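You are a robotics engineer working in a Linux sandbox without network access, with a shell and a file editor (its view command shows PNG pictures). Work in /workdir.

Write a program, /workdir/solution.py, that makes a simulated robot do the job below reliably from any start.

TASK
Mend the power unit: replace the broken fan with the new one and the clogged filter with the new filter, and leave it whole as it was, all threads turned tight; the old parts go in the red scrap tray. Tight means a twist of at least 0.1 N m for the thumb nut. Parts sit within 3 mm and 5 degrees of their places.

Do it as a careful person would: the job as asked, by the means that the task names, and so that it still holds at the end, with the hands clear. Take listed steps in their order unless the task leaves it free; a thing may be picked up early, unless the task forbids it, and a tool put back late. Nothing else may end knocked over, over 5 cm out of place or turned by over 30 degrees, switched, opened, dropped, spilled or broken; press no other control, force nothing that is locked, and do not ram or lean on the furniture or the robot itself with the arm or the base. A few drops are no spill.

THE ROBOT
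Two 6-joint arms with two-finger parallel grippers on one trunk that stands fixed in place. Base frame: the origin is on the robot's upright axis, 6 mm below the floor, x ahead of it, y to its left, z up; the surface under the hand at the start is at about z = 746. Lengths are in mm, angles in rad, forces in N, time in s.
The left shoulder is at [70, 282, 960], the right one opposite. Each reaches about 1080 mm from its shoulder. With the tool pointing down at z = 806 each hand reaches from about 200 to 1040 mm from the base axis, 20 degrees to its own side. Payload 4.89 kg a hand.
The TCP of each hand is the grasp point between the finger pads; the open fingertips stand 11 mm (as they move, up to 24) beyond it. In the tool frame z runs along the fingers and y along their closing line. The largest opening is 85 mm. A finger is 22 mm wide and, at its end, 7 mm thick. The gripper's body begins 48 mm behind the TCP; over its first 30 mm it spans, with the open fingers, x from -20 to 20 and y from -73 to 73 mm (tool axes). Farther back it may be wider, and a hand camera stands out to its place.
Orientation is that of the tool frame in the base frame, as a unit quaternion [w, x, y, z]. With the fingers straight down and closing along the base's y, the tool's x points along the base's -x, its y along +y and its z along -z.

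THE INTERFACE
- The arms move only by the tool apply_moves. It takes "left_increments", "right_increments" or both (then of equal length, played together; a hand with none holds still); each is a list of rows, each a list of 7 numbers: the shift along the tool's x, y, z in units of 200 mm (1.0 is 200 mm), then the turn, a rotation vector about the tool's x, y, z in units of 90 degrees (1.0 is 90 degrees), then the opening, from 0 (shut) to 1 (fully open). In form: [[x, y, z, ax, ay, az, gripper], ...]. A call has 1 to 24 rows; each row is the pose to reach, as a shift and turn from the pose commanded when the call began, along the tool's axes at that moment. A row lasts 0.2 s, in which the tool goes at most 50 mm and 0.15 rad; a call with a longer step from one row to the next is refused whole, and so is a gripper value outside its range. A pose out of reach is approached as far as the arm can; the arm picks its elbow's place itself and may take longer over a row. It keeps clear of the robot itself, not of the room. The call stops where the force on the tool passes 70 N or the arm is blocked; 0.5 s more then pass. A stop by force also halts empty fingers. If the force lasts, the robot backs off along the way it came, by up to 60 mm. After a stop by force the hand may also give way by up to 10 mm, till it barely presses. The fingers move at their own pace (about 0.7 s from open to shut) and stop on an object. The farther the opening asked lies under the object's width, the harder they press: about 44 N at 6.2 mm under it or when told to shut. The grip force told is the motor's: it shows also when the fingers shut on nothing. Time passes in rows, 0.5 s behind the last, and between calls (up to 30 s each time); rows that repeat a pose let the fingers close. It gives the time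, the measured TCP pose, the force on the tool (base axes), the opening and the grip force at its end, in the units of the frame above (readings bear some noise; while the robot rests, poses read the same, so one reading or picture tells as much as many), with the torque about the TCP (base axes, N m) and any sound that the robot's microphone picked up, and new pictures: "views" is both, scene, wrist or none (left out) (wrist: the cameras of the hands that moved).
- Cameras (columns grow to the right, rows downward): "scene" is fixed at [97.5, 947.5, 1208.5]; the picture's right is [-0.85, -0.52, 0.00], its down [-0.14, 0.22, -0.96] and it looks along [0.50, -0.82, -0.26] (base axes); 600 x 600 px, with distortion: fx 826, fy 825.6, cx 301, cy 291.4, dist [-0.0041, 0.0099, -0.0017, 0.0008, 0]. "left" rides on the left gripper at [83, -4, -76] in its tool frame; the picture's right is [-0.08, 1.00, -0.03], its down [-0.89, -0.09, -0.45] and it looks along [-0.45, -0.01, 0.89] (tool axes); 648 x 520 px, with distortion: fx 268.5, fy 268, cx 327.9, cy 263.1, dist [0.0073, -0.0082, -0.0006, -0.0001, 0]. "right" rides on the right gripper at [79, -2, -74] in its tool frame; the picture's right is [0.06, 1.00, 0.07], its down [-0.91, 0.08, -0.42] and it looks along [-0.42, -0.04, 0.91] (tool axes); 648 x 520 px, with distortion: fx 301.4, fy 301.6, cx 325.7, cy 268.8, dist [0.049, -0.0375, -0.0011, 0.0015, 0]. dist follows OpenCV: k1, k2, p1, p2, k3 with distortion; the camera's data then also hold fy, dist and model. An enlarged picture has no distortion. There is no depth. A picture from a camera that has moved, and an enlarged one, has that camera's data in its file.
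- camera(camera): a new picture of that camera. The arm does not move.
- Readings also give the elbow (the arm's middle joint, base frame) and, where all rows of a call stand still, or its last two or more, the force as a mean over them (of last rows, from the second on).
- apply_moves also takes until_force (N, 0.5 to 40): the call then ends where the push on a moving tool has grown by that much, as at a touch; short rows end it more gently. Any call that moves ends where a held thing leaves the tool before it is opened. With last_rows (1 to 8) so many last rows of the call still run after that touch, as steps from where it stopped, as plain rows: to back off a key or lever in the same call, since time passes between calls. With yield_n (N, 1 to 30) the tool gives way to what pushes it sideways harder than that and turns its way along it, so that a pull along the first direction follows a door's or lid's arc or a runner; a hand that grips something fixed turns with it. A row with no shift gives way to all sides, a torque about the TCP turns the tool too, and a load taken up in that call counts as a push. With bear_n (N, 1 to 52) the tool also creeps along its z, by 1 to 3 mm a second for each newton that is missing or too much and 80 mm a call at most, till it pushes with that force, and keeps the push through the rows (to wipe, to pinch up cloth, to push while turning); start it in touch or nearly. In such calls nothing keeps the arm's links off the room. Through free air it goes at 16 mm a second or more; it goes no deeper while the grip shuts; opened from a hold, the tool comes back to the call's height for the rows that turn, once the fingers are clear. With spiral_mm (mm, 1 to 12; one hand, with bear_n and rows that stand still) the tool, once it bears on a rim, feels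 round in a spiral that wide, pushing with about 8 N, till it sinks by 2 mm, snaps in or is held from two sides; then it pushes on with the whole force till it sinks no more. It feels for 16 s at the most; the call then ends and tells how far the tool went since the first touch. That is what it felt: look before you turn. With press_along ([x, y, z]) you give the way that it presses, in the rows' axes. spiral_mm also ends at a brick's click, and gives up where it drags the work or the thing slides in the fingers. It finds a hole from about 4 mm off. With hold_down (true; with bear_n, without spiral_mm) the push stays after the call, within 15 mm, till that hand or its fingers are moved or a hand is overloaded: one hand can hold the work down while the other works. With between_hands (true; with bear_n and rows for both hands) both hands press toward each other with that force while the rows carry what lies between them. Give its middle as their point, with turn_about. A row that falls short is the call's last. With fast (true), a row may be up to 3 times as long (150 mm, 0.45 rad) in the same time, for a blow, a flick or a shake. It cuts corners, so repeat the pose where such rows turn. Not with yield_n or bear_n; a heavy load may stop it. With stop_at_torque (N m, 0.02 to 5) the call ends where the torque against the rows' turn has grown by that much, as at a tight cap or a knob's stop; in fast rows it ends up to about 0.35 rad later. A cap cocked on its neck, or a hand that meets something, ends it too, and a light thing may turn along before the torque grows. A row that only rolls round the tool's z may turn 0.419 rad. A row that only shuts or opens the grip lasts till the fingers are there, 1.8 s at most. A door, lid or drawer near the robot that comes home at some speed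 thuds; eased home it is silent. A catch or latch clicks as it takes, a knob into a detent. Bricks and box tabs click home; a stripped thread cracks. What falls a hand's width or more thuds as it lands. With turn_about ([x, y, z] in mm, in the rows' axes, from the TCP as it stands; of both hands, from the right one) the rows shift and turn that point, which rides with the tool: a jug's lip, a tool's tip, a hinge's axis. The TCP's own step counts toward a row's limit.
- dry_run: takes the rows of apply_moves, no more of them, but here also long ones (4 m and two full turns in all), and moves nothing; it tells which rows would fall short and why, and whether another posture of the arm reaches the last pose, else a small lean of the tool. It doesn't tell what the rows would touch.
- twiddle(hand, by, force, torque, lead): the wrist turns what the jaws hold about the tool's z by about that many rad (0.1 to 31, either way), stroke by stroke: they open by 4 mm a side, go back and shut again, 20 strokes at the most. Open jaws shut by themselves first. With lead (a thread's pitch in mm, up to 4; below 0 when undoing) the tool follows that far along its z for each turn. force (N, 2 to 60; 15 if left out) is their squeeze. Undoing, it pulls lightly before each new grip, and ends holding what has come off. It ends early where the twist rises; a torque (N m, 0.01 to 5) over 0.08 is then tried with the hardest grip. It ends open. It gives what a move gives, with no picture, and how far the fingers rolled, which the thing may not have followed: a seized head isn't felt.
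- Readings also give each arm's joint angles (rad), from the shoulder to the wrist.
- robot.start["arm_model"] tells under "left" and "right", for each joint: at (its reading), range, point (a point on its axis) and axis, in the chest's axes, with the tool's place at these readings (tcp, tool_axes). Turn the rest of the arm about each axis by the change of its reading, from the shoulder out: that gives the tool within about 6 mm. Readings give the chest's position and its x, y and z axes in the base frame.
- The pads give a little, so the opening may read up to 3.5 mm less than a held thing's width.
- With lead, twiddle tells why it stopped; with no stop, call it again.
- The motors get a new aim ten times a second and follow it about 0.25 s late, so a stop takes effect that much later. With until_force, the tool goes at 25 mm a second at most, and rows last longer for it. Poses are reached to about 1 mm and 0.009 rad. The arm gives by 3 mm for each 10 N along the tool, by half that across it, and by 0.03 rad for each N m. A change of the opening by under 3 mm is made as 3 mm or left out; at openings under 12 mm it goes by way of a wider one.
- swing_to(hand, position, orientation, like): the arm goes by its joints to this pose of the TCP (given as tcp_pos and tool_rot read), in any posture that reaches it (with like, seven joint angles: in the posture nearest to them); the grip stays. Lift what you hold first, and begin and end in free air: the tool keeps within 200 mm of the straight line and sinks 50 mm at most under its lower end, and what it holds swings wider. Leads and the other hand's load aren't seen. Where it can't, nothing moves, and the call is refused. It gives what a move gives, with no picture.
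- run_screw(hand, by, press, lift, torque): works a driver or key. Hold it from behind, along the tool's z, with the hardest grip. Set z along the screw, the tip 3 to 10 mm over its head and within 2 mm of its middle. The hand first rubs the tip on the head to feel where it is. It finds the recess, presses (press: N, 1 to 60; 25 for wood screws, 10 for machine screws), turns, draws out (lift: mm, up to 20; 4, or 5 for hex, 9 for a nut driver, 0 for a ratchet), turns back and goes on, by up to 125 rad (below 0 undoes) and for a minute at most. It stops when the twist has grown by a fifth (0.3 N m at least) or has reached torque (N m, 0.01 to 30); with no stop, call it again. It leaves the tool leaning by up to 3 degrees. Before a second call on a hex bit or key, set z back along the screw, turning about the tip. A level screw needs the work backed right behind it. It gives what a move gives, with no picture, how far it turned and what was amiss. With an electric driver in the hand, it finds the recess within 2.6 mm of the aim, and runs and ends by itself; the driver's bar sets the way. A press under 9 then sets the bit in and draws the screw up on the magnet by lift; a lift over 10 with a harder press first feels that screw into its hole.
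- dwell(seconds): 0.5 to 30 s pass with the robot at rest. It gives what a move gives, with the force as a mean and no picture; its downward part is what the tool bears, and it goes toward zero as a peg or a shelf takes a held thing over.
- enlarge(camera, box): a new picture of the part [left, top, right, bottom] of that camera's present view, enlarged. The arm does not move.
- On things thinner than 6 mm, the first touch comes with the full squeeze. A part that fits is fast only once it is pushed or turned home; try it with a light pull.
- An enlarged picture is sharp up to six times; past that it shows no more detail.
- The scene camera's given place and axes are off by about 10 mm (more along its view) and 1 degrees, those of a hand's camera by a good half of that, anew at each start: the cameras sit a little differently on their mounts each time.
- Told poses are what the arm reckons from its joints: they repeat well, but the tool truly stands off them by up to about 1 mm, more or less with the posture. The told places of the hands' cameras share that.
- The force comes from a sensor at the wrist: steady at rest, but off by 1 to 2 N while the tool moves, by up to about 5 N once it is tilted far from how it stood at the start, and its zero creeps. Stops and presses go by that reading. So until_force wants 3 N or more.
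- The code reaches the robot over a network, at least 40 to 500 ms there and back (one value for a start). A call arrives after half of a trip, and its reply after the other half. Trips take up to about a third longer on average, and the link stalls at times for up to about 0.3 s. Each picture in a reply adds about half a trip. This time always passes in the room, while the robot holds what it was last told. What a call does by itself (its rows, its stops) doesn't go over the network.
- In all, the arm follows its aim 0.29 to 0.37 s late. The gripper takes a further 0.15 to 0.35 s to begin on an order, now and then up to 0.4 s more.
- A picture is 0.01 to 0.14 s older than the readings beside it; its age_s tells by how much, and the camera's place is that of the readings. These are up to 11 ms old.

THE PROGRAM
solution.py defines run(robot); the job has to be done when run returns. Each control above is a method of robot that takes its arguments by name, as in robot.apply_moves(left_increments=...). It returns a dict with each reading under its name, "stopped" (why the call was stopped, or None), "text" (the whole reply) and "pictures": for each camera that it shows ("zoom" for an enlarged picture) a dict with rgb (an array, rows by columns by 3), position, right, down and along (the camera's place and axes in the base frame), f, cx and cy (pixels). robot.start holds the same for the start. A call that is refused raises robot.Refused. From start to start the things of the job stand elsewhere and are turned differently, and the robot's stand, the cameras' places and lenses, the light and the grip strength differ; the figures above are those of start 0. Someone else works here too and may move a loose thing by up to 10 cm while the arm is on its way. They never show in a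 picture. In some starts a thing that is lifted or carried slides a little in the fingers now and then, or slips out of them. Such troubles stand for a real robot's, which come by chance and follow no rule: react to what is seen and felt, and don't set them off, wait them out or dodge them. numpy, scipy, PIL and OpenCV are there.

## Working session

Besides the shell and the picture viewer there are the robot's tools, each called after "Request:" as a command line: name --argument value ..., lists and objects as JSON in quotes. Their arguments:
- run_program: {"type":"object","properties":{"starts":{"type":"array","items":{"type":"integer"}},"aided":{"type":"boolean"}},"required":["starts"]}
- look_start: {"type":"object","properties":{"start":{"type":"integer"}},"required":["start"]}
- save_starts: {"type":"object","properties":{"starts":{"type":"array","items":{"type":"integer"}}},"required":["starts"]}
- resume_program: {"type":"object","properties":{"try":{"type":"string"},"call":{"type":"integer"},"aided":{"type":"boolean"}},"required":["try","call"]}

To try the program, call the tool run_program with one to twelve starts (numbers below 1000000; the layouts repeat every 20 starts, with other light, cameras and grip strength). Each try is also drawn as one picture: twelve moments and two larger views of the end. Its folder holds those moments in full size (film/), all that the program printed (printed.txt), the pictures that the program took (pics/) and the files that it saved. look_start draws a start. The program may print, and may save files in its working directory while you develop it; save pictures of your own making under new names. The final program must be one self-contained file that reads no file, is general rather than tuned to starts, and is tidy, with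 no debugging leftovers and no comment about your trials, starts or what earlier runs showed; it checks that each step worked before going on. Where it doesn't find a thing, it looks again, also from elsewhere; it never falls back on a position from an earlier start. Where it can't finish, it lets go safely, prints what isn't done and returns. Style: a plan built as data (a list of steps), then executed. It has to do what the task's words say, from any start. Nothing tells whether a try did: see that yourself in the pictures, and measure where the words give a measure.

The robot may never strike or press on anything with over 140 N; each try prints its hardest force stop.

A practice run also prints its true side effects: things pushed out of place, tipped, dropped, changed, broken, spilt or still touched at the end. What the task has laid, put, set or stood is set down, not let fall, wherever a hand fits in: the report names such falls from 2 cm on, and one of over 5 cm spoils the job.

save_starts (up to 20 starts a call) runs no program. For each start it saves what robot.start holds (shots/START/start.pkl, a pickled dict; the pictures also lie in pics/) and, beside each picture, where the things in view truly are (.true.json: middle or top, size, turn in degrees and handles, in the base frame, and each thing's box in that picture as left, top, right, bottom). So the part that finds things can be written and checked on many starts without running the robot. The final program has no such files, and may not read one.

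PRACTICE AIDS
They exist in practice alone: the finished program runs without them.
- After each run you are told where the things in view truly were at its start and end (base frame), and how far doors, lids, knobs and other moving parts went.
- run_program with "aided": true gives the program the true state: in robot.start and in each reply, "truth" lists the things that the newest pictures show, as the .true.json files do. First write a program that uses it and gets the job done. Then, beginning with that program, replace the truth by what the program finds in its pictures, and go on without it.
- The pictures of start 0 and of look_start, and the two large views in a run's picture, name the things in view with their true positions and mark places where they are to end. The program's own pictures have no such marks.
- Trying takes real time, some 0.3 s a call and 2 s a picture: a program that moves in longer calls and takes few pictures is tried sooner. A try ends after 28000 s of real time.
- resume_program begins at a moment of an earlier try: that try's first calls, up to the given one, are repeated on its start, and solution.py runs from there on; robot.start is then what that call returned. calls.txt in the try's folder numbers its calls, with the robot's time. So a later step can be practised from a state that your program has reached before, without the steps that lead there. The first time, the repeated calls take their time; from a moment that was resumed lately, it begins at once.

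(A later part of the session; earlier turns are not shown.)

View /tmp/m_scene0.png

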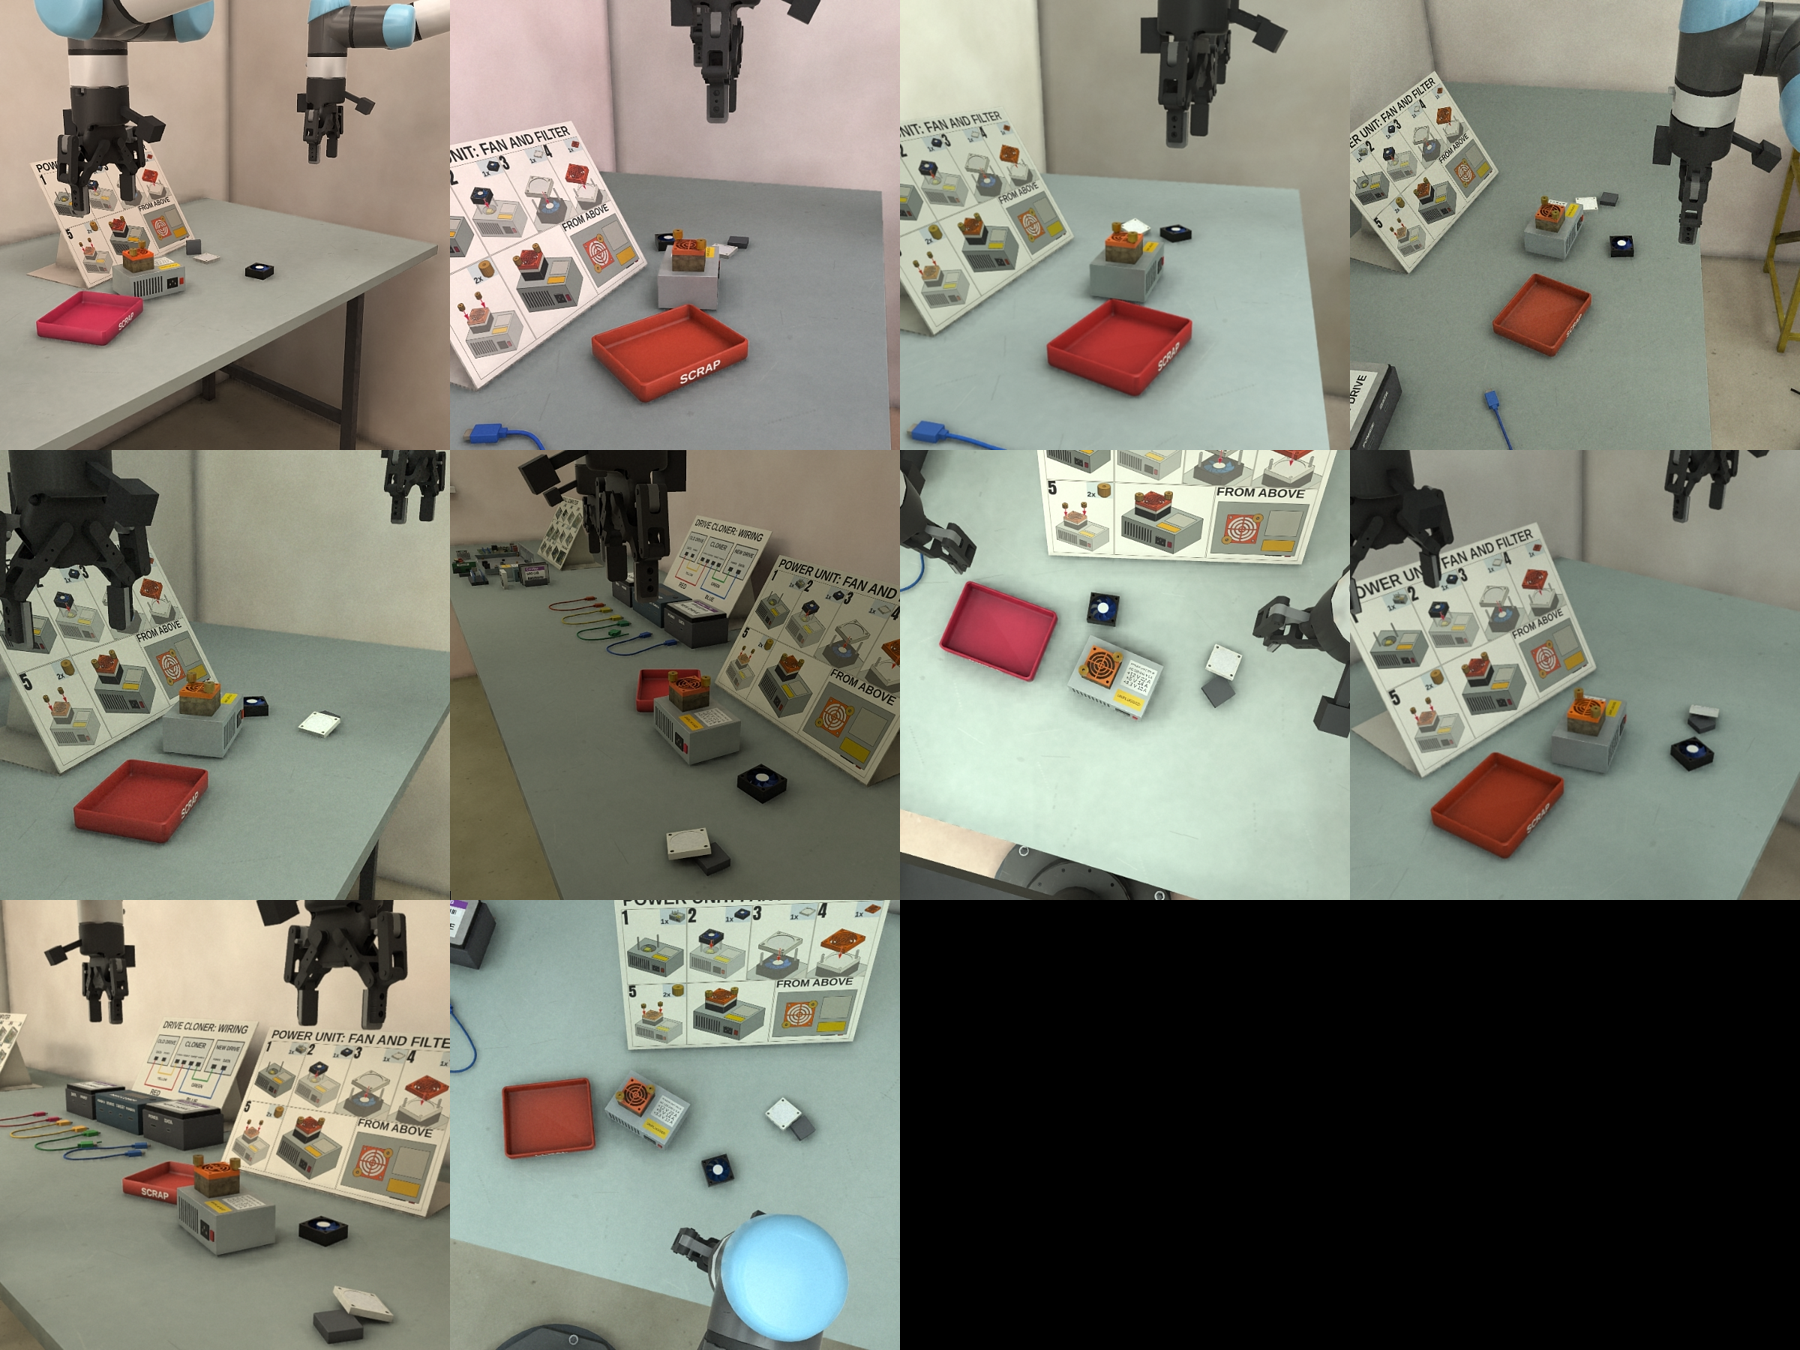

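View /tmp/m_scene1.png

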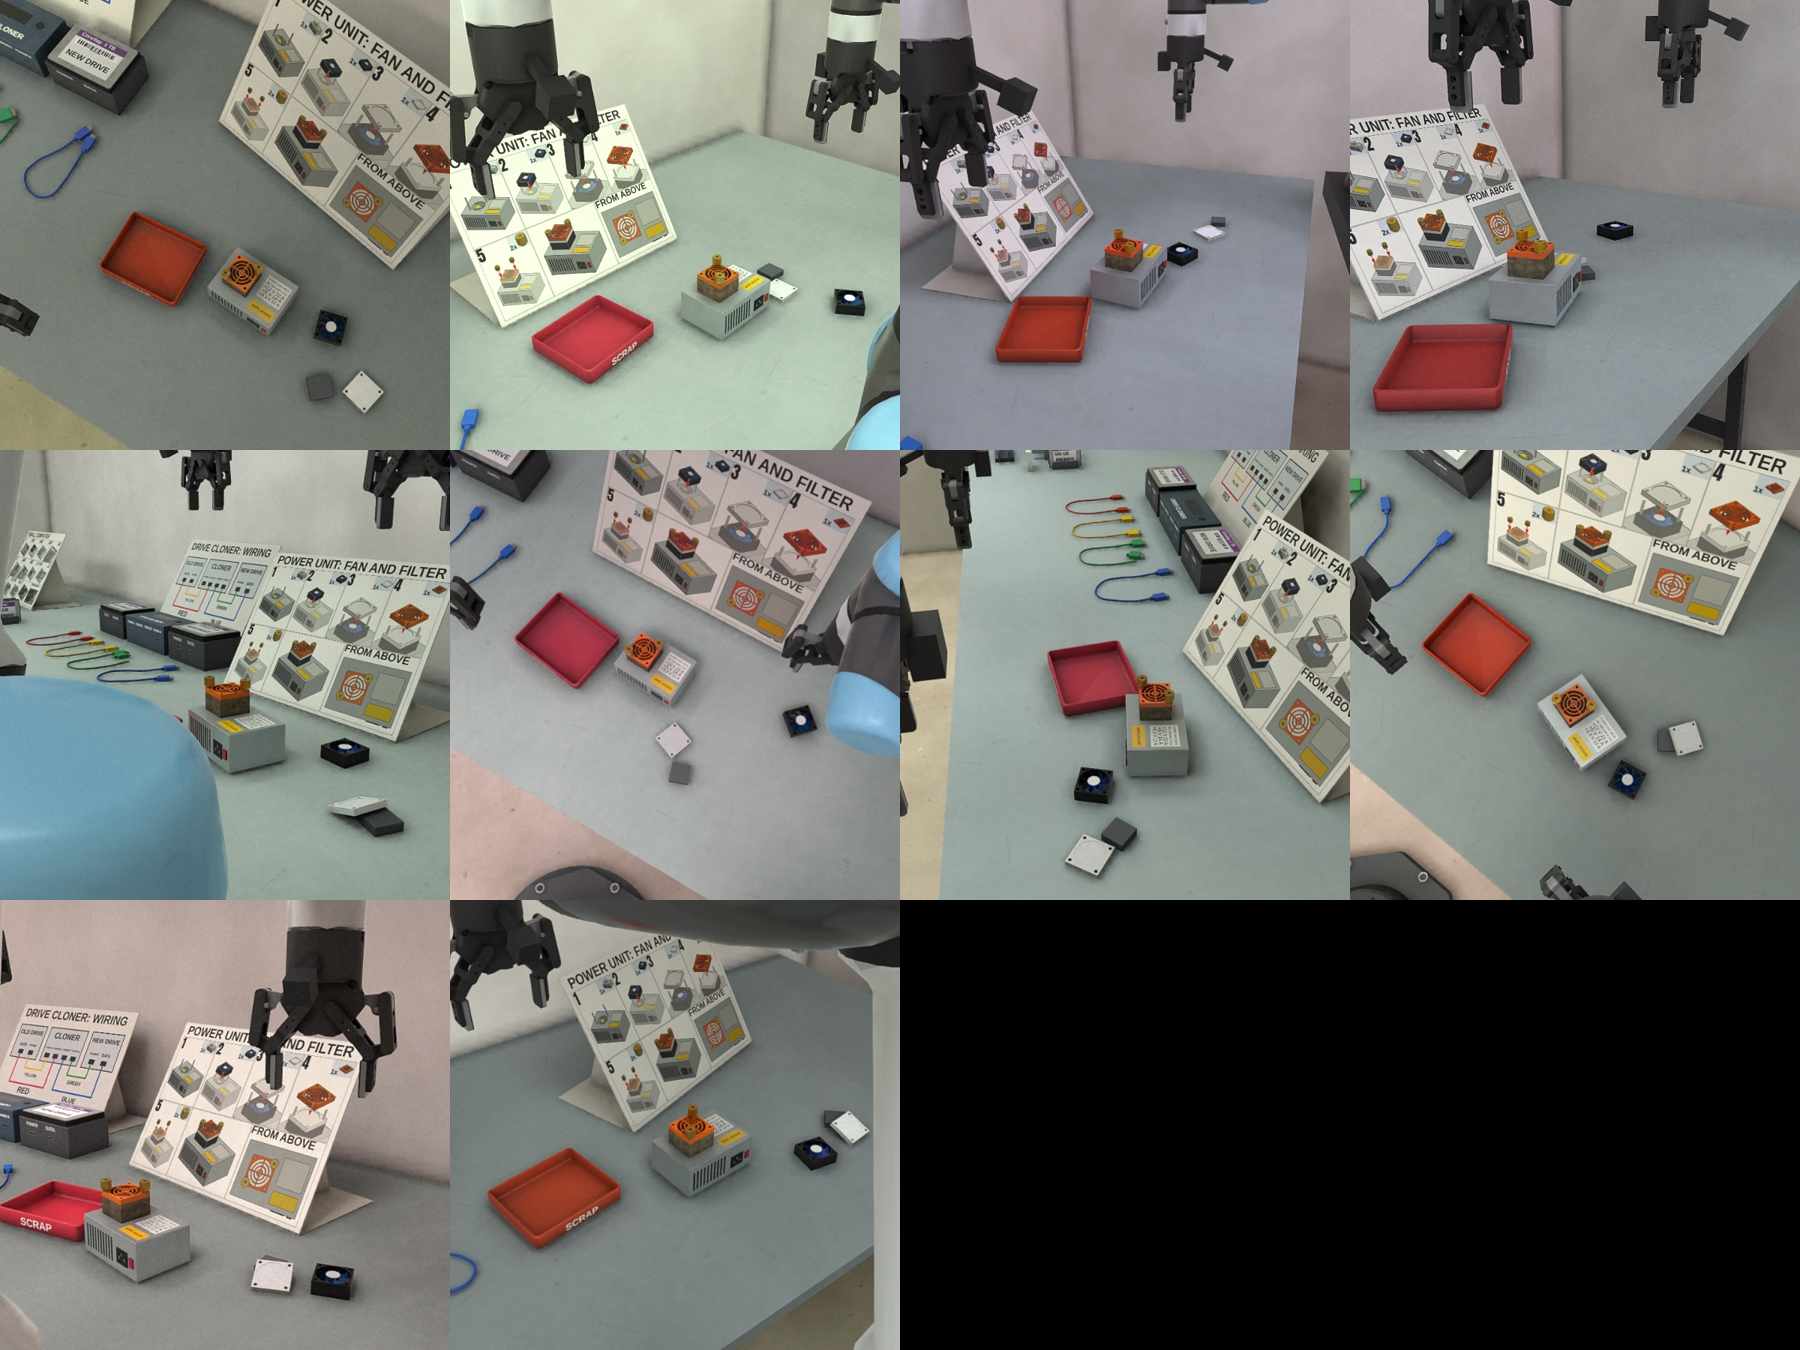

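```bash
cd /workdir; python3 -c "
import json,pickle
for s in range(20):
    T={}
    for c in ['scene','left','right']:
        for t in json.load(open(f'shots/{s}/pics/000_{c}.true.json'))['things']:
            if 'centre' in t: T[(t['name'],tuple(t['centre']))]=t
    d=pickle.load(open(f'shots/{s}/start.pkl','rb'))
    print('---',s,d['left_tcp_pos'],d['right_tcp_pos'],d['pictures']['scene']['position'], [round(d['pictures'][c]['f']) for c in ['scene','left','right']])
    for k,t in sorted(T.items()): print('  ',k[0].ljust(20),t['centre'],t.get('size'),t.get('yaw'),t.get('tilt'),t.get('foot_top_z'))
"
```

```text
--- 0 [672.8, 328.1, 1027.7] [576.1, -203.9, 1024.5] [  97.5  947.5 1208.5] [826, 268, 301]
   blue data lead       [985.0, 392.0, 749.0] None None None None
   broken fan           [874.0, 21.0, 811.0] [47.0, 47.0, 19.0] -115.0 0 [801.0, 820.0]
   clogged filter       [874.0, 21.0, 824.0] [47.0, 47.0, 7.0] -115.0 0 [820.0, 827.0]
   fan guard            [874.0, 21.0, 831.0] [47.0, 47.0, 7.0] -115.0 0 [827.0, 835.0]
   filter rest          [925.0, -253.0, 764.0] [36.0, 36.0, 11.0] 143.0 90 [746.0, 782.0]
   new fan              [715.0, -201.0, 755.0] [47.0, 47.0, 19.0] -3.0 0 [746.0, 765.0]
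   new filter           [873.0, -230.0, 750.0] [47.0, 47.0, 7.0] -102.0 0 [746.0, 754.0]
   red scrap tray       [854.0, 182.0, 760.0] [158.0, 135.0, 28.0] -76.0 0 [746.0, 774.0]
   thumb nut            [865.0, 46.0, 843.0] [15.0, 15.0, 14.0] 31.0 0 [836.0, 850.0]
   thumb nut            [883.0, -4.0, 843.0] [15.0, 15.0, 14.0] 118.0 0 [836.0, 850.0]
   vented power unit    [864.0, 1.0, 795.0] [123.0, 88.0, 97.0] -115.0 0 [746.0, 843.0]
--- 1 [537.1, 160.3, 1041.0] [619.4, -258.0, 1078.5] [ 461.8  771.6 1109.7] [715, 250, 228]
   blue data lead       [702.0, 428.0, 734.0] None None None None
   blue plug            [749.0, 350.0, 736.0] [17.0, 10.0, 41.0] -78.0 90 [731.0, 741.0]
   broken fan           [601.0, 16.0, 796.0] [47.0, 47.0, 19.0] -85.0 0 [787.0, 806.0]
   clogged filter       [601.0, 16.0, 809.0] [47.0, 47.0, 8.0] -85.0 0 [806.0, 813.0]
   fan guard            [601.0, 16.0, 817.0] [47.0, 47.0, 8.0] -85.0 0 [813.0, 821.0]
   filter rest          [546.0, -228.0, 737.0] [37.0, 37.0, 12.0] -93.0 0 [731.0, 743.0]
   leaflet              [834.0, 70.0, 856.0] [395.0, 181.0, 250.0] -105.0 0 [731.0, 981.0]
   new fan              [680.0, -201.0, 741.0] [47.0, 47.0, 19.0] 22.0 0 [731.0, 750.0]
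   new filter           [574.0, -182.0, 735.0] [47.0, 47.0, 8.0] -107.0 0 [731.0, 739.0]
   red scrap tray       [598.0, 179.0, 744.0] [157.0, 129.0, 25.0] -134.0 0 [731.0, 756.0]
   thumb nut            [580.0, 33.0, 828.0] [15.0, 15.0, 14.0] -85.0 0 [821.0, 835.0]
   thumb nut            [621.0, -1.0, 829.0] [15.0, 15.0, 14.0] -136.0 0 [822.0, 836.0]
   vented power unit    [602.0, -6.0, 780.0] [124.0, 89.0, 98.0] -85.0 0 [731.0, 829.0]
--- 2 [536.9, 161.3, 1014.3] [616.6, -300.5, 1053.1] [ 382.   724.9 1096.1] [680, 205, 257]
   blue data lead       [615.0, 448.0, 742.0] None None None None
   blue plug            [720.0, 413.0, 744.0] [17.0, 10.0, 41.0] -81.0 90 [739.0, 749.0]
   broken fan           [670.0, 34.0, 804.0] [47.0, 47.0, 19.0] -85.0 0 [795.0, 814.0]
   clogged filter       [670.0, 34.0, 817.0] [47.0, 47.0, 8.0] -85.0 0 [814.0, 821.0]
   fan guard            [670.0, 34.0, 825.0] [47.0, 47.0, 8.0] -85.0 0 [821.0, 829.0]
   filter rest          [774.0, -248.0, 745.0] [39.0, 39.0, 12.0] -138.0 0 [739.0, 751.0]
   new fan              [668.0, -236.0, 748.0] [47.0, 47.0, 19.0] 141.0 0 [739.0, 758.0]
   new filter           [754.0, -226.0, 752.0] [47.0, 47.0, 8.0] -113.0 17 [739.0, 765.0]
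   red scrap tray       [602.0, 202.0, 753.0] [148.0, 129.0, 28.0] -99.0 0 [739.0, 767.0]
   thumb nut            [649.0, 51.0, 837.0] [15.0, 15.0, 14.0] 11.0 0 [829.0, 844.0]
   thumb nut            [690.0, 17.0, 836.0] [15.0, 15.0, 14.0] -92.0 0 [829.0, 843.0]
   vented power unit    [671.0, 12.0, 788.0] [125.0, 89.0, 98.0] -85.0 0 [739.0, 837.0]
--- 3 [610.8, 278.3, 1089.7] [598.9, -340.3, 1036.0] [ 633.5  941.4 1592.5] [826, 271, 202]
   broken fan           [876.0, -37.0, 797.0] [48.0, 48.0, 19.0] -98.0 0 [788.0, 807.0]
   clogged filter       [876.0, -37.0, 811.0] [48.0, 48.0, 8.0] -98.0 0 [807.0, 814.0]
   fan guard            [876.0, -37.0, 818.0] [48.0, 48.0, 8.0] -98.0 0 [814.0, 822.0]
   filter rest          [777.0, -212.0, 738.0] [36.0, 36.0, 12.0] -95.0 0 [732.0, 744.0]
   new fan              [728.0, -46.0, 741.0] [48.0, 48.0, 19.0] -169.0 0 [732.0, 751.0]
   new filter           [826.0, -184.0, 736.0] [48.0, 48.0, 8.0] -75.0 0 [732.0, 739.0]
   red scrap tray       [846.0, 172.0, 745.0] [151.0, 129.0, 26.0] -108.0 0 [732.0, 758.0]
   thumb nut            [860.0, -16.0, 829.0] [15.0, 15.0, 14.0] 82.0 0 [822.0, 837.0]
   thumb nut            [893.0, -59.0, 830.0] [15.0, 15.0, 14.0] 79.0 0 [823.0, 837.0]
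--- 4 [646.4, 340.4, 1001.6] [666.3, -285.3, 1067.2] [ 209.8  626.1 1110.7] [834, 268, 228]
   blue data lead       [763.0, 467.0, 733.0] None None None None
   blue plug            [828.0, 544.0, 735.0] [17.0, 10.0, 41.0] -62.0 90 [730.0, 740.0]
   blue plug            [862.0, 479.0, 735.0] [17.0, 10.0, 41.0] -66.0 90 [730.0, 740.0]
   broken fan           [838.0, 7.0, 798.0] [49.0, 49.0, 20.0] -62.0 0 [788.0, 808.0]
   clogged filter       [838.0, 7.0, 812.0] [49.0, 49.0, 8.0] -62.0 0 [808.0, 815.0]
   fan guard            [838.0, 7.0, 819.0] [49.0, 49.0, 8.0] -62.0 0 [815.0, 823.0]
   filter rest          [753.0, -202.0, 736.0] [36.0, 36.0, 12.0] -100.0 0 [730.0, 742.0]
   green plug           [837.0, 617.0, 735.0] [25.0, 10.0, 41.0] -131.0 90 [730.0, 740.0]
   new fan              [875.0, -156.0, 740.0] [49.0, 49.0, 20.0] 50.0 0 [730.0, 750.0]
   new filter           [738.0, -163.0, 741.0] [49.0, 49.0, 8.0] -88.0 16 [730.0, 751.0]
   red scrap tray       [755.0, 186.0, 743.0] [143.0, 117.0, 26.0] -65.0 0 [730.0, 756.0]
   thumb nut            [811.0, 15.0, 831.0] [16.0, 16.0, 15.0] -62.0 0 [823.0, 838.0]
   thumb nut            [864.0, -1.0, 831.0] [16.0, 16.0, 15.0] -62.0 0 [823.0, 838.0]
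   vented power unit    [848.0, -14.0, 781.0] [130.0, 92.0, 102.0] -62.0 0 [730.0, 832.0]
--- 5 [633.1, 298.8, 1016.6] [535.4, -167.4, 1070.6] [ 381.7 -631.9 1172. ] [674, 248, 236]
   blue data lead       [748.0, 495.0, 738.0] None None None None
   blue plug            [816.0, 562.0, 740.0] [17.0, 10.0, 41.0] -71.0 90 [735.0, 745.0]
   blue plug            [857.0, 481.0, 740.0] [17.0, 10.0, 41.0] -85.0 90 [735.0, 745.0]
   broken fan           [707.0, 53.0, 805.0] [51.0, 51.0, 20.0] -87.0 0 [795.0, 816.0]
   clogged filter       [707.0, 53.0, 820.0] [51.0, 51.0, 8.0] -87.0 0 [816.0, 824.0]
   fan guard            [707.0, 53.0, 828.0] [51.0, 51.0, 8.0] -87.0 0 [824.0, 832.0]
   filter rest          [603.0, -237.0, 741.0] [33.0, 33.0, 12.0] -84.0 0 [735.0, 747.0]
   green plug           [746.0, 613.0, 740.0] [25.0, 10.0, 41.0] -47.0 90 [735.0, 745.0]
   new fan              [739.0, -136.0, 745.0] [51.0, 51.0, 20.0] 15.0 0 [735.0, 755.0]
   new filter           [585.0, -209.0, 748.0] [51.0, 51.0, 8.0] -110.0 15 [735.0, 761.0]
   red scrap tray       [737.0, 206.0, 748.0] [152.0, 130.0, 26.0] -113.0 0 [735.0, 761.0]
   thumb nut            [685.0, 72.0, 840.0] [16.0, 16.0, 15.0] 122.0 0 [832.0, 847.0]
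   thumb nut            [728.0, 34.0, 840.0] [16.0, 16.0, 15.0] -163.0 0 [832.0, 848.0]
   vented power unit    [707.0, 28.0, 788.0] [135.0, 96.0, 106.0] -87.0 0 [735.0, 841.0]
--- 6 [542.0, 271.2, 991.5] [528.0, -187.7, 1070.1] [ 344.7  -41.5 1688.6] [788, 263, 286]
   blue data lead       [586.0, 435.0, 734.0] None None None None
   blue plug            [610.0, 550.0, 736.0] [17.0, 10.0, 41.0] -37.0 90 [731.0, 741.0]
   blue plug            [695.0, 443.0, 736.0] [17.0, 10.0, 41.0] -50.0 90 [731.0, 741.0]
   broken fan           [501.0, 47.0, 795.0] [46.0, 46.0, 19.0] -98.0 0 [786.0, 804.0]
   clogged filter       [501.0, 47.0, 808.0] [46.0, 46.0, 7.0] -98.0 0 [804.0, 812.0]
   fan guard            [501.0, 47.0, 815.0] [46.0, 46.0, 7.0] -98.0 0 [812.0, 819.0]
   filter rest          [527.0, -134.0, 737.0] [39.0, 39.0, 12.0] -131.0 0 [731.0, 743.0]
   green plug           [609.0, 601.0, 736.0] [25.0, 10.0, 41.0] -61.0 90 [731.0, 741.0]
   leaflet              [812.0, 10.0, 862.0] [416.0, 191.0, 262.0] -77.0 0 [731.0, 993.0]
   new fan              [605.0, 77.0, 740.0] [46.0, 46.0, 19.0] -173.0 0 [731.0, 750.0]
   new filter           [574.0, -131.0, 741.0] [46.0, 46.0, 7.0] -99.0 17 [731.0, 751.0]
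   red scrap tray       [524.0, 225.0, 744.0] [155.0, 117.0, 26.0] -95.0 0 [731.0, 757.0]
   thumb nut            [486.0, 68.0, 826.0] [15.0, 15.0, 14.0] -98.0 0 [819.0, 833.0]
   thumb nut            [517.0, 26.0, 827.0] [15.0, 15.0, 14.0] 62.0 0 [820.0, 834.0]
   vented power unit    [497.0, 26.0, 779.0] [122.0, 87.0, 96.0] -98.0 0 [731.0, 827.0]
--- 7 [618.3, 473.7, 1083.4] [560.4, -2.0, 1085.4] [  68.7  750.3 1332. ] [781, 211, 268]
   blue data lead       [527.0, 657.0, 740.0] None None None None
   blue plug            [558.0, 731.0, 742.0] [17.0, 10.0, 41.0] -33.0 90 [737.0, 747.0]
   blue plug            [604.0, 728.0, 742.0] [17.0, 10.0, 41.0] -44.0 90 [737.0, 748.0]
   broken fan           [575.0, 220.0, 803.0] [47.0, 47.0, 19.0] -63.0 0 [793.0, 812.0]
   clogged filter       [575.0, 220.0, 816.0] [47.0, 47.0, 8.0] -63.0 0 [812.0, 820.0]
   fan guard            [575.0, 220.0, 823.0] [47.0, 47.0, 8.0] -63.0 0 [819.0, 827.0]
   filter rest          [487.0, 31.0, 743.0] [33.0, 33.0, 12.0] -19.0 0 [737.0, 749.0]
   leaflet              [818.0, 235.0, 869.0] [417.0, 191.0, 264.0] -86.0 0 [737.0, 1001.0]
   new fan              [450.0, 112.0, 747.0] [47.0, 47.0, 19.0] -17.0 0 [737.0, 756.0]
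   new filter           [499.0, 6.0, 751.0] [47.0, 47.0, 8.0] -62.0 25 [737.0, 765.0]
   red scrap tray       [578.0, 392.0, 751.0] [146.0, 128.0, 28.0] -75.0 0 [738.0, 765.0]
   thumb nut            [550.0, 228.0, 834.0] [15.0, 15.0, 14.0] -63.0 0 [827.0, 841.0]
   thumb nut            [600.0, 212.0, 835.0] [15.0, 15.0, 14.0] 179.0 0 [828.0, 842.0]
   vented power unit    [585.0, 199.0, 787.0] [124.0, 89.0, 98.0] -63.0 0 [737.0, 836.0]
--- 8 [528.7, 523.5, 1013.3] [559.8, -14.0, 1026.4] [ 127.4 -464.2 1051.8] [794, 244, 218]
   blue data lead       [546.0, 664.0, 735.0] None None None None
   blue plug            [613.0, 605.0, 737.0] [17.0, 10.0, 41.0] -105.0 90 [732.0, 742.0]
   blue plug            [652.0, 656.0, 737.0] [17.0, 10.0, 41.0] -114.0 90 [732.0, 742.0]
   broken fan           [543.0, 188.0, 796.0] [46.0, 46.0, 19.0] -96.0 0 [787.0, 806.0]
   clogged filter       [543.0, 188.0, 809.0] [46.0, 46.0, 7.0] -96.0 0 [806.0, 813.0]
   fan guard            [543.0, 188.0, 817.0] [46.0, 46.0, 7.0] -96.0 0 [813.0, 821.0]
   filter rest          [499.0, -95.0, 739.0] [36.0, 36.0, 13.0] -109.0 0 [732.0, 745.0]
   green plug           [559.0, 729.0, 737.0] [25.0, 10.0, 41.0] -108.0 90 [732.0, 742.0]
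   new fan              [646.0, 85.0, 742.0] [46.0, 46.0, 19.0] 8.0 0 [732.0, 751.0]
   new filter           [544.0, -83.0, 743.0] [46.0, 46.0, 7.0] -114.0 16 [732.0, 754.0]
   red scrap tray       [582.0, 365.0, 745.0] [143.0, 132.0, 25.0] -65.0 0 [732.0, 757.0]
   thumb nut            [526.0, 209.0, 828.0] [15.0, 15.0, 14.0] -91.0 0 [821.0, 835.0]
   thumb nut            [559.0, 168.0, 828.0] [15.0, 15.0, 14.0] -39.0 0 [821.0, 835.0]
   vented power unit    [539.0, 166.0, 781.0] [122.0, 87.0, 96.0] -96.0 0 [732.0, 829.0]
--- 9 [592.9, 336.3, 1040.8] [528.8, -185.5, 1104.0] [ 504.8 -125.4 1756.3] [759, 225, 232]
   blue data lead       [685.0, 432.0, 743.0] None None None None
   blue plug            [733.0, 523.0, 746.0] [17.0, 10.0, 41.0] -36.0 90 [741.0, 751.0]
   blue plug            [752.0, 483.0, 746.0] [17.0, 10.0, 41.0] -26.0 90 [741.0, 751.0]
   broken fan           [730.0, 58.0, 805.0] [47.0, 47.0, 19.0] -96.0 0 [796.0, 814.0]
   clogged filter       [730.0, 58.0, 818.0] [47.0, 47.0, 7.0] -96.0 0 [814.0, 822.0]
   fan guard            [730.0, 58.0, 826.0] [47.0, 47.0, 7.0] -95.0 0 [822.0, 829.0]
   new fan              [687.0, -122.0, 750.0] [47.0, 47.0, 19.0] -138.0 0 [741.0, 759.0]
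   new filter           [835.0, -186.0, 751.0] [47.0, 47.0, 7.0] -112.0 16 [741.0, 761.0]
   red scrap tray       [640.0, 193.0, 754.0] [157.0, 132.0, 26.0] -57.0 0 [741.0, 767.0]
   thumb nut            [714.0, 79.0, 837.0] [15.0, 15.0, 14.0] 102.0 0 [830.0, 844.0]
   thumb nut            [747.0, 38.0, 837.0] [15.0, 15.0, 14.0] 23.0 0 [829.0, 844.0]
   vented power unit    [727.0, 36.0, 789.0] [123.0, 88.0, 97.0] -96.0 0 [741.0, 838.0]
--- 10 [642.7, 264.2, 1050.0] [547.7, -283.8, 1044.1] [ 577.3  -81.9 1729.5] [786, 232, 280]
   broken fan           [860.0, 21.0, 814.0] [47.0, 47.0, 19.0] -105.0 0 [804.0, 823.0]
   clogged filter       [860.0, 21.0, 827.0] [47.0, 47.0, 8.0] -105.0 0 [823.0, 831.0]
   fan guard            [860.0, 21.0, 834.0] [47.0, 47.0, 8.0] -105.0 0 [831.0, 838.0]
   filter rest          [746.0, -154.0, 755.0] [37.0, 37.0, 13.0] -61.0 0 [749.0, 762.0]
   new fan              [844.0, -143.0, 758.0] [47.0, 47.0, 19.0] -177.0 0 [749.0, 768.0]
   new filter           [763.0, -222.0, 753.0] [47.0, 47.0, 8.0] -115.0 0 [749.0, 757.0]
   red scrap tray       [855.0, 184.0, 762.0] [152.0, 122.0, 26.0] -97.0 0 [749.0, 775.0]
   thumb nut            [847.0, 44.0, 845.0] [15.0, 15.0, 14.0] -105.0 0 [838.0, 852.0]
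   thumb nut            [873.0, -2.0, 845.0] [15.0, 15.0, 14.0] -105.0 0 [838.0, 852.0]
   vented power unit    [853.0, 0.0, 798.0] [124.0, 88.0, 98.0] -105.0 0 [749.0, 847.0]
--- 11 [476.9, 514.2, 1104.9] [558.0, -53.3, 1009.1] [ -67.1  704.1 1336.4] [792, 249, 221]
   blue data lead       [518.0, 701.0, 747.0] None None None None
   blue plug            [563.0, 611.0, 750.0] [17.0, 10.0, 41.0] -121.0 90 [745.0, 755.0]
   blue plug            [623.0, 684.0, 750.0] [17.0, 10.0, 41.0] -134.0 90 [745.0, 755.0]
   broken fan           [544.0, 212.0, 809.0] [47.0, 47.0, 19.0] -79.0 0 [800.0, 819.0]
   clogged filter       [544.0, 212.0, 822.0] [47.0, 47.0, 7.0] -79.0 0 [819.0, 826.0]
   fan guard            [544.0, 212.0, 830.0] [47.0, 47.0, 7.0] -79.0 0 [826.0, 834.0]
   filter rest          [588.0, 51.0, 751.0] [35.0, 35.0, 12.0] -82.0 0 [745.0, 757.0]
   new fan              [439.0, 12.0, 754.0] [47.0, 47.0, 19.0] 136.0 0 [745.0, 764.0]
   new filter           [539.0, 77.0, 749.0] [47.0, 47.0, 7.0] -80.0 0 [745.0, 752.0]
   red scrap tray       [608.0, 403.0, 758.0] [143.0, 128.0, 27.0] -74.0 0 [745.0, 772.0]
   thumb nut            [522.0, 227.0, 841.0] [15.0, 15.0, 14.0] -173.0 0 [834.0, 848.0]
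   thumb nut            [566.0, 197.0, 841.0] [15.0, 15.0, 14.0] 8.0 0 [834.0, 848.0]
   vented power unit    [547.0, 190.0, 793.0] [124.0, 88.0, 97.0] -79.0 0 [745.0, 842.0]
--- 12 [669.7, 378.6, 1053.0] [510.1, -232.8, 1015.2] [ 372.4  821.2 1232.7] [667, 244, 269]
   blue data lead       [664.0, 510.0, 742.0] None None None None
   blue plug            [745.0, 445.0, 744.0] [17.0, 10.0, 41.0] -106.0 90 [739.0, 749.0]
   blue plug            [750.0, 501.0, 744.0] [17.0, 10.0, 41.0] -129.0 90 [739.0, 749.0]
   broken fan           [574.0, 51.0, 810.0] [51.0, 51.0, 20.0] -101.0 0 [799.0, 820.0]
   clogged filter       [574.0, 51.0, 824.0] [51.0, 51.0, 8.0] -101.0 0 [820.0, 828.0]
   fan guard            [574.0, 51.0, 832.0] [51.0, 51.0, 8.0] -101.0 0 [828.0, 836.0]
   filter rest          [427.0, -286.0, 745.0] [33.0, 33.0, 12.0] -88.0 0 [739.0, 751.0]
   green plug           [732.0, 588.0, 744.0] [25.0, 10.0, 41.0] -87.0 90 [739.0, 749.0]
   leaflet              [843.0, -82.0, 869.0] [411.0, 189.0, 260.0] -94.0 0 [739.0, 999.0]
   new fan              [492.0, -99.0, 749.0] [51.0, 51.0, 20.0] -123.0 0 [739.0, 759.0]
   new filter           [443.0, -223.0, 743.0] [51.0, 51.0, 8.0] -134.0 0 [739.0, 747.0]
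   red scrap tray       [668.0, 196.0, 751.0] [147.0, 129.0, 24.0] -79.0 0 [739.0, 763.0]
   thumb nut            [558.0, 75.0, 844.0] [16.0, 16.0, 15.0] -101.0 0 [836.0, 852.0]
   thumb nut            [590.0, 27.0, 844.0] [16.0, 16.0, 15.0] 80.0 0 [837.0, 852.0]
   vented power unit    [568.0, 27.0, 792.0] [135.0, 96.0, 107.0] -101.0 0 [739.0, 846.0]
--- 13 [597.4, 218.3, 1046.3] [523.5, -202.1, 1016.8] [ 245.3  773.4 1089.6] [834, 284, 266]
   broken fan           [643.0, 61.0, 809.0] [50.0, 50.0, 20.0] -80.0 0 [799.0, 819.0]
   clogged filter       [643.0, 61.0, 823.0] [50.0, 50.0, 8.0] -80.0 0 [819.0, 827.0]
   fan guard            [643.0, 61.0, 831.0] [50.0, 50.0, 8.0] -80.0 0 [827.0, 835.0]
   filter rest          [637.0, -91.0, 746.0] [34.0, 34.0, 13.0] -138.0 0 [740.0, 753.0]
   leaflet              [875.0, -27.0, 865.0] [397.0, 182.0, 251.0] -97.0 0 [740.0, 990.0]
   new fan              [675.0, -326.0, 750.0] [50.0, 50.0, 20.0] -23.0 0 [740.0, 760.0]
   new filter           [675.0, -108.0, 751.0] [50.0, 50.0, 8.0] -112.0 17 [740.0, 762.0]
   red scrap tray       [642.0, 250.0, 753.0] [155.0, 130.0, 26.0] -63.0 0 [740.0, 765.0]
   thumb nut            [619.0, 77.0, 843.0] [16.0, 16.0, 15.0] -80.0 0 [835.0, 851.0]
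   thumb nut            [666.0, 44.0, 843.0] [16.0, 16.0, 15.0] -80.0 0 [835.0, 851.0]
   vented power unit    [646.0, 37.0, 792.0] [133.0, 95.0, 105.0] -80.0 0 [740.0, 845.0]
--- 14 [665.1, 447.3, 1098.7] [602.1, -119.1, 1077.5] [  28.2 -573.7 1093.6] [791, 234, 254]
   blue data lead       [523.0, 558.0, 744.0] None None None None
   blue plug            [577.0, 481.0, 746.0] [17.0, 10.0, 41.0] -118.0 90 [741.0, 751.0]
   blue plug            [629.0, 547.0, 746.0] [17.0, 10.0, 41.0] -106.0 90 [741.0, 751.0]
   broken fan           [486.0, 106.0, 809.0] [49.0, 49.0, 20.0] -95.0 0 [799.0, 819.0]
   clogged filter       [486.0, 106.0, 823.0] [49.0, 49.0, 8.0] -95.0 0 [819.0, 827.0]
   fan guard            [486.0, 106.0, 831.0] [49.0, 49.0, 8.0] -95.0 0 [827.0, 834.0]
   filter rest          [499.0, -186.0, 747.0] [37.0, 37.0, 12.0] -105.0 0 [741.0, 754.0]
   green plug           [587.0, 716.0, 746.0] [25.0, 10.0, 41.0] -85.0 90 [741.0, 751.0]
   leaflet              [776.0, 183.0, 872.0] [414.0, 190.0, 261.0] -84.0 0 [741.0, 1003.0]
   new fan              [600.0, -28.0, 751.0] [49.0, 49.0, 20.0] -179.0 0 [741.0, 761.0]
   new filter           [496.0, -152.0, 753.0] [49.0, 49.0, 8.0] -96.0 20 [741.0, 765.0]
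   thumb nut            [468.0, 127.0, 842.0] [16.0, 16.0, 15.0] 132.0 0 [835.0, 849.0]
   thumb nut            [504.0, 84.0, 843.0] [16.0, 16.0, 15.0] -14.0 0 [835.0, 850.0]
   vented power unit    [483.0, 82.0, 792.0] [129.0, 92.0, 102.0] -95.0 0 [741.0, 843.0]
--- 15 [532.5, 174.2, 1097.4] [626.8, -326.6, 1013.3] [ 349.9 -185.7 1672.9] [697, 211, 253]
   broken fan           [654.0, -41.0, 805.0] [47.0, 47.0, 19.0] -107.0 0 [796.0, 815.0]
   clogged filter       [654.0, -41.0, 818.0] [47.0, 47.0, 8.0] -107.0 0 [815.0, 822.0]
   fan guard            [654.0, -41.0, 826.0] [47.0, 47.0, 8.0] -107.0 0 [822.0, 830.0]
   filter rest          [475.0, -160.0, 746.0] [34.0, 34.0, 13.0] -84.0 0 [740.0, 753.0]
   leaflet              [906.0, -100.0, 881.0] [447.0, 205.0, 283.0] -104.0 0 [740.0, 1023.0]
   new fan              [629.0, -345.0, 749.0] [47.0, 47.0, 19.0] -57.0 0 [740.0, 759.0]
   new filter           [530.0, -132.0, 744.0] [47.0, 47.0, 8.0] -124.0 0 [740.0, 747.0]
   red scrap tray       [657.0, 118.0, 753.0] [159.0, 130.0, 26.0] -111.0 0 [740.0, 766.0]
   thumb nut            [641.0, -18.0, 837.0] [15.0, 15.0, 14.0] 158.0 0 [830.0, 844.0]
   thumb nut            [666.0, -65.0, 838.0] [15.0, 15.0, 14.0] 168.0 0 [831.0, 845.0]
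   vented power unit    [646.0, -63.0, 789.0] [125.0, 89.0, 98.0] -107.0 0 [740.0, 838.0]
--- 16 [600.1, 285.5, 1002.1] [563.6, -273.3, 1058.4] [ 684.  -643.4 1394.7] [818, 232, 275]
   blue data lead       [885.0, 502.0, 746.0] None None None None
   broken fan           [850.0, 36.0, 808.0] [47.0, 47.0, 19.0] -100.0 0 [799.0, 818.0]
   clogged filter       [850.0, 36.0, 821.0] [47.0, 47.0, 7.0] -100.0 0 [817.0, 825.0]
   fan guard            [850.0, 36.0, 829.0] [47.0, 47.0, 7.0] -100.0 0 [825.0, 832.0]
   filter rest          [762.0, -140.0, 750.0] [34.0, 34.0, 13.0] -137.0 0 [744.0, 757.0]
   new fan              [742.0, -52.0, 753.0] [47.0, 47.0, 19.0] 70.0 0 [744.0, 762.0]
   new filter           [720.0, -164.0, 748.0] [47.0, 47.0, 7.0] -128.0 0 [744.0, 751.0]
   red scrap tray       [779.0, 191.0, 757.0] [159.0, 133.0, 26.0] -86.0 0 [744.0, 770.0]
   thumb nut            [835.0, 58.0, 839.0] [15.0, 15.0, 14.0] -100.0 0 [832.0, 846.0]
   thumb nut            [865.0, 15.0, 840.0] [15.0, 15.0, 14.0] 27.0 0 [833.0, 847.0]
   vented power unit    [845.0, 14.0, 792.0] [123.0, 88.0, 97.0] -100.0 0 [744.0, 841.0]
--- 17 [572.7, 174.3, 1028.8] [541.5, -257.8, 1021.7] [ 589.7 -173.  1711. ] [752, 243, 247]
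   blue data lead       [686.0, 408.0, 748.0] None None None None
   blue plug            [787.0, 373.0, 751.0] [17.0, 10.0, 41.0] -86.0 90 [746.0, 756.0]
   broken fan           [727.0, -33.0, 813.0] [49.0, 49.0, 19.0] -99.0 0 [803.0, 822.0]
   clogged filter       [727.0, -33.0, 826.0] [49.0, 49.0, 8.0] -99.0 0 [822.0, 830.0]
   fan guard            [727.0, -33.0, 834.0] [49.0, 49.0, 8.0] -99.0 0 [830.0, 838.0]
   filter rest          [813.0, -178.0, 752.0] [36.0, 36.0, 13.0] -136.0 0 [746.0, 758.0]
   new fan              [714.0, -176.0, 755.0] [49.0, 49.0, 19.0] 18.0 0 [746.0, 765.0]
   new filter           [836.0, -196.0, 759.0] [49.0, 49.0, 8.0] -118.0 18 [746.0, 772.0]
   red scrap tray       [691.0, 173.0, 758.0] [144.0, 131.0, 25.0] -83.0 0 [746.0, 770.0]
   thumb nut            [711.0, -11.0, 845.0] [16.0, 16.0, 15.0] -99.0 0 [838.0, 852.0]
   thumb nut            [743.0, -56.0, 845.0] [16.0, 16.0, 15.0] -99.0 0 [838.0, 852.0]
   vented power unit    [723.0, -56.0, 796.0] [128.0, 91.0, 101.0] -99.0 0 [746.0, 846.0]
--- 18 [542.4, 142.1, 1069.8] [604.5, -278.3, 1008.7] [ -11.9 -432.2 1116.2] [826, 246, 228]
   broken fan           [661.0, -5.0, 802.0] [47.0, 47.0, 19.0] -114.0 0 [792.0, 811.0]
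   clogged filter       [661.0, -5.0, 815.0] [47.0, 47.0, 7.0] -114.0 0 [811.0, 819.0]
   fan guard            [661.0, -5.0, 822.0] [47.0, 47.0, 7.0] -114.0 0 [819.0, 826.0]
   filter rest          [689.0, -205.0, 743.0] [34.0, 34.0, 11.0] -98.0 0 [737.0, 748.0]
   new fan              [677.0, -289.0, 747.0] [47.0, 47.0, 19.0] -174.0 0 [737.0, 756.0]
   new filter           [656.0, -219.0, 748.0] [47.0, 47.0, 7.0] -80.0 18 [737.0, 759.0]
   red scrap tray       [719.0, 144.0, 751.0] [161.0, 128.0, 27.0] -94.0 0 [737.0, 765.0]
   thumb nut            [652.0, 20.0, 834.0] [15.0, 15.0, 14.0] 162.0 0 [827.0, 841.0]
   thumb nut            [671.0, -29.0, 834.0] [15.0, 15.0, 14.0] -10.0 0 [827.0, 841.0]
   vented power unit    [651.0, -25.0, 786.0] [124.0, 88.0, 97.0] -114.0 0 [737.0, 835.0]
--- 19 [655.1, 305.6, 1069.8] [627.7, -207.0, 1042.3] [   6.6  562.8 1410.7] [834, 208, 261]
   blue data lead       [639.0, 480.0, 748.0] None None None None
   blue plug            [685.0, 512.0, 747.0] [17.0, 10.0, 41.0] -21.0 90 [742.0, 752.0]
   blue plug            [737.0, 535.0, 749.0] [17.0, 10.0, 41.0] -61.0 82 [741.0, 756.0]
   broken fan           [582.0, 78.0, 809.0] [49.0, 49.0, 20.0] -88.0 0 [799.0, 819.0]
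   clogged filter       [582.0, 78.0, 823.0] [49.0, 49.0, 8.0] -88.0 0 [819.0, 827.0]
   fan guard            [582.0, 78.0, 830.0] [49.0, 49.0, 8.0] -88.0 0 [827.0, 834.0]
   filter rest          [529.0, -205.0, 748.0] [38.0, 38.0, 12.0] -46.0 0 [742.0, 753.0]
   leaflet              [853.0, -71.0, 865.0] [390.0, 179.0, 247.0] -74.0 0 [742.0, 988.0]
   new fan              [485.0, -104.0, 752.0] [49.0, 49.0, 20.0] -12.0 0 [742.0, 761.0]
   new filter           [493.0, -199.0, 754.0] [49.0, 49.0, 8.0] -85.0 21 [742.0, 767.0]
   red scrap tray       [654.0, 279.0, 755.0] [154.0, 131.0, 26.0] -84.0 0 [742.0, 767.0]
   thumb nut            [562.0, 97.0, 842.0] [16.0, 16.0, 15.0] -88.0 0 [834.0, 849.0]
   thumb nut            [602.0, 59.0, 842.0] [16.0, 16.0, 15.0] -88.0 0 [834.0, 849.0]
   vented power unit    [582.0, 55.0, 793.0] [129.0, 92.0, 101.0] -88.0 0 [742.0, 843.0]
```

Request:
save_starts --starts '[20,21,22,23,24,25,26,27,40,41,42,43,1000,1001,1002,5003,77777,123456,999999,500004]'

```text
shots/20: start.pkl, pics/000_scene.true.json, pics/000_right.true.json, pics/000_left.true.json
shots/21: start.pkl, pics/000_scene.true.json, pics/000_right.true.json, pics/000_left.true.json
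shots/22: start.pkl, pics/000_scene.true.json, pics/000_right.true.json, pics/000_left.true.json
shots/23: start.pkl, pics/000_scene.true.json, pics/000_right.true.json, pics/000_left.true.json
shots/24: start.pkl, pics/000_scene.true.json, pics/000_right.true.json, pics/000_left.true.json
shots/25: start.pkl, pics/000_scene.true.json, pics/000_right.true.json, pics/000_left.true.json
shots/26: start.pkl, pics/000_scene.true.json, pics/000_right.true.json, pics/000_left.true.json
shots/27: start.pkl, pics/000_scene.true.json, pics/000_right.true.json, pics/000_left.true.json
shots/40: start.pkl, pics/000_scene.true.json, pics/000_right.true.json, pics/000_left.true.json
shots/41: start.pkl, pics/000_scene.true.json, pics/000_right.true.json, pics/000_left.true.json
shots/42: start.pkl, pics/000_scene.true.json, pics/000_right.true.json, pics/000_left.true.json
shots/43: start.pkl, pics/000_scene.true.json, pics/000_right.true.json, pics/000_left.true.json
shots/1000: start.pkl, pics/000_scene.true.json, pics/000_right.true.json, pics/000_left.true.json
shots/1001: start.pkl, pics/000_scene.true.json, pics/000_right.true.json, pics/000_left.true.json
shots/1002: start.pkl, pics/000_scene.true.json, pics/000_right.true.json, pics/000_left.true.json
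shots/5003: start.pkl, pics/000_scene.true.json, pics/000_right.true.json, pics/000_left.true.json
shots/77777: start.pkl, pics/000_scene.true.json, pics/000_right.true.json, pics/000_left.true.json
shots/123456: start.pkl, pics/000_scene.true.json, pics/000_right.true.json, pics/000_left.true.json
shots/999999: start.pkl, pics/000_scene.true.json, pics/000_right.true.json, pics/000_left.true.json
shots/500004: start.pkl, pics/000_scene.true.json, pics/000_right.true.json, pics/000_left.true.json
```

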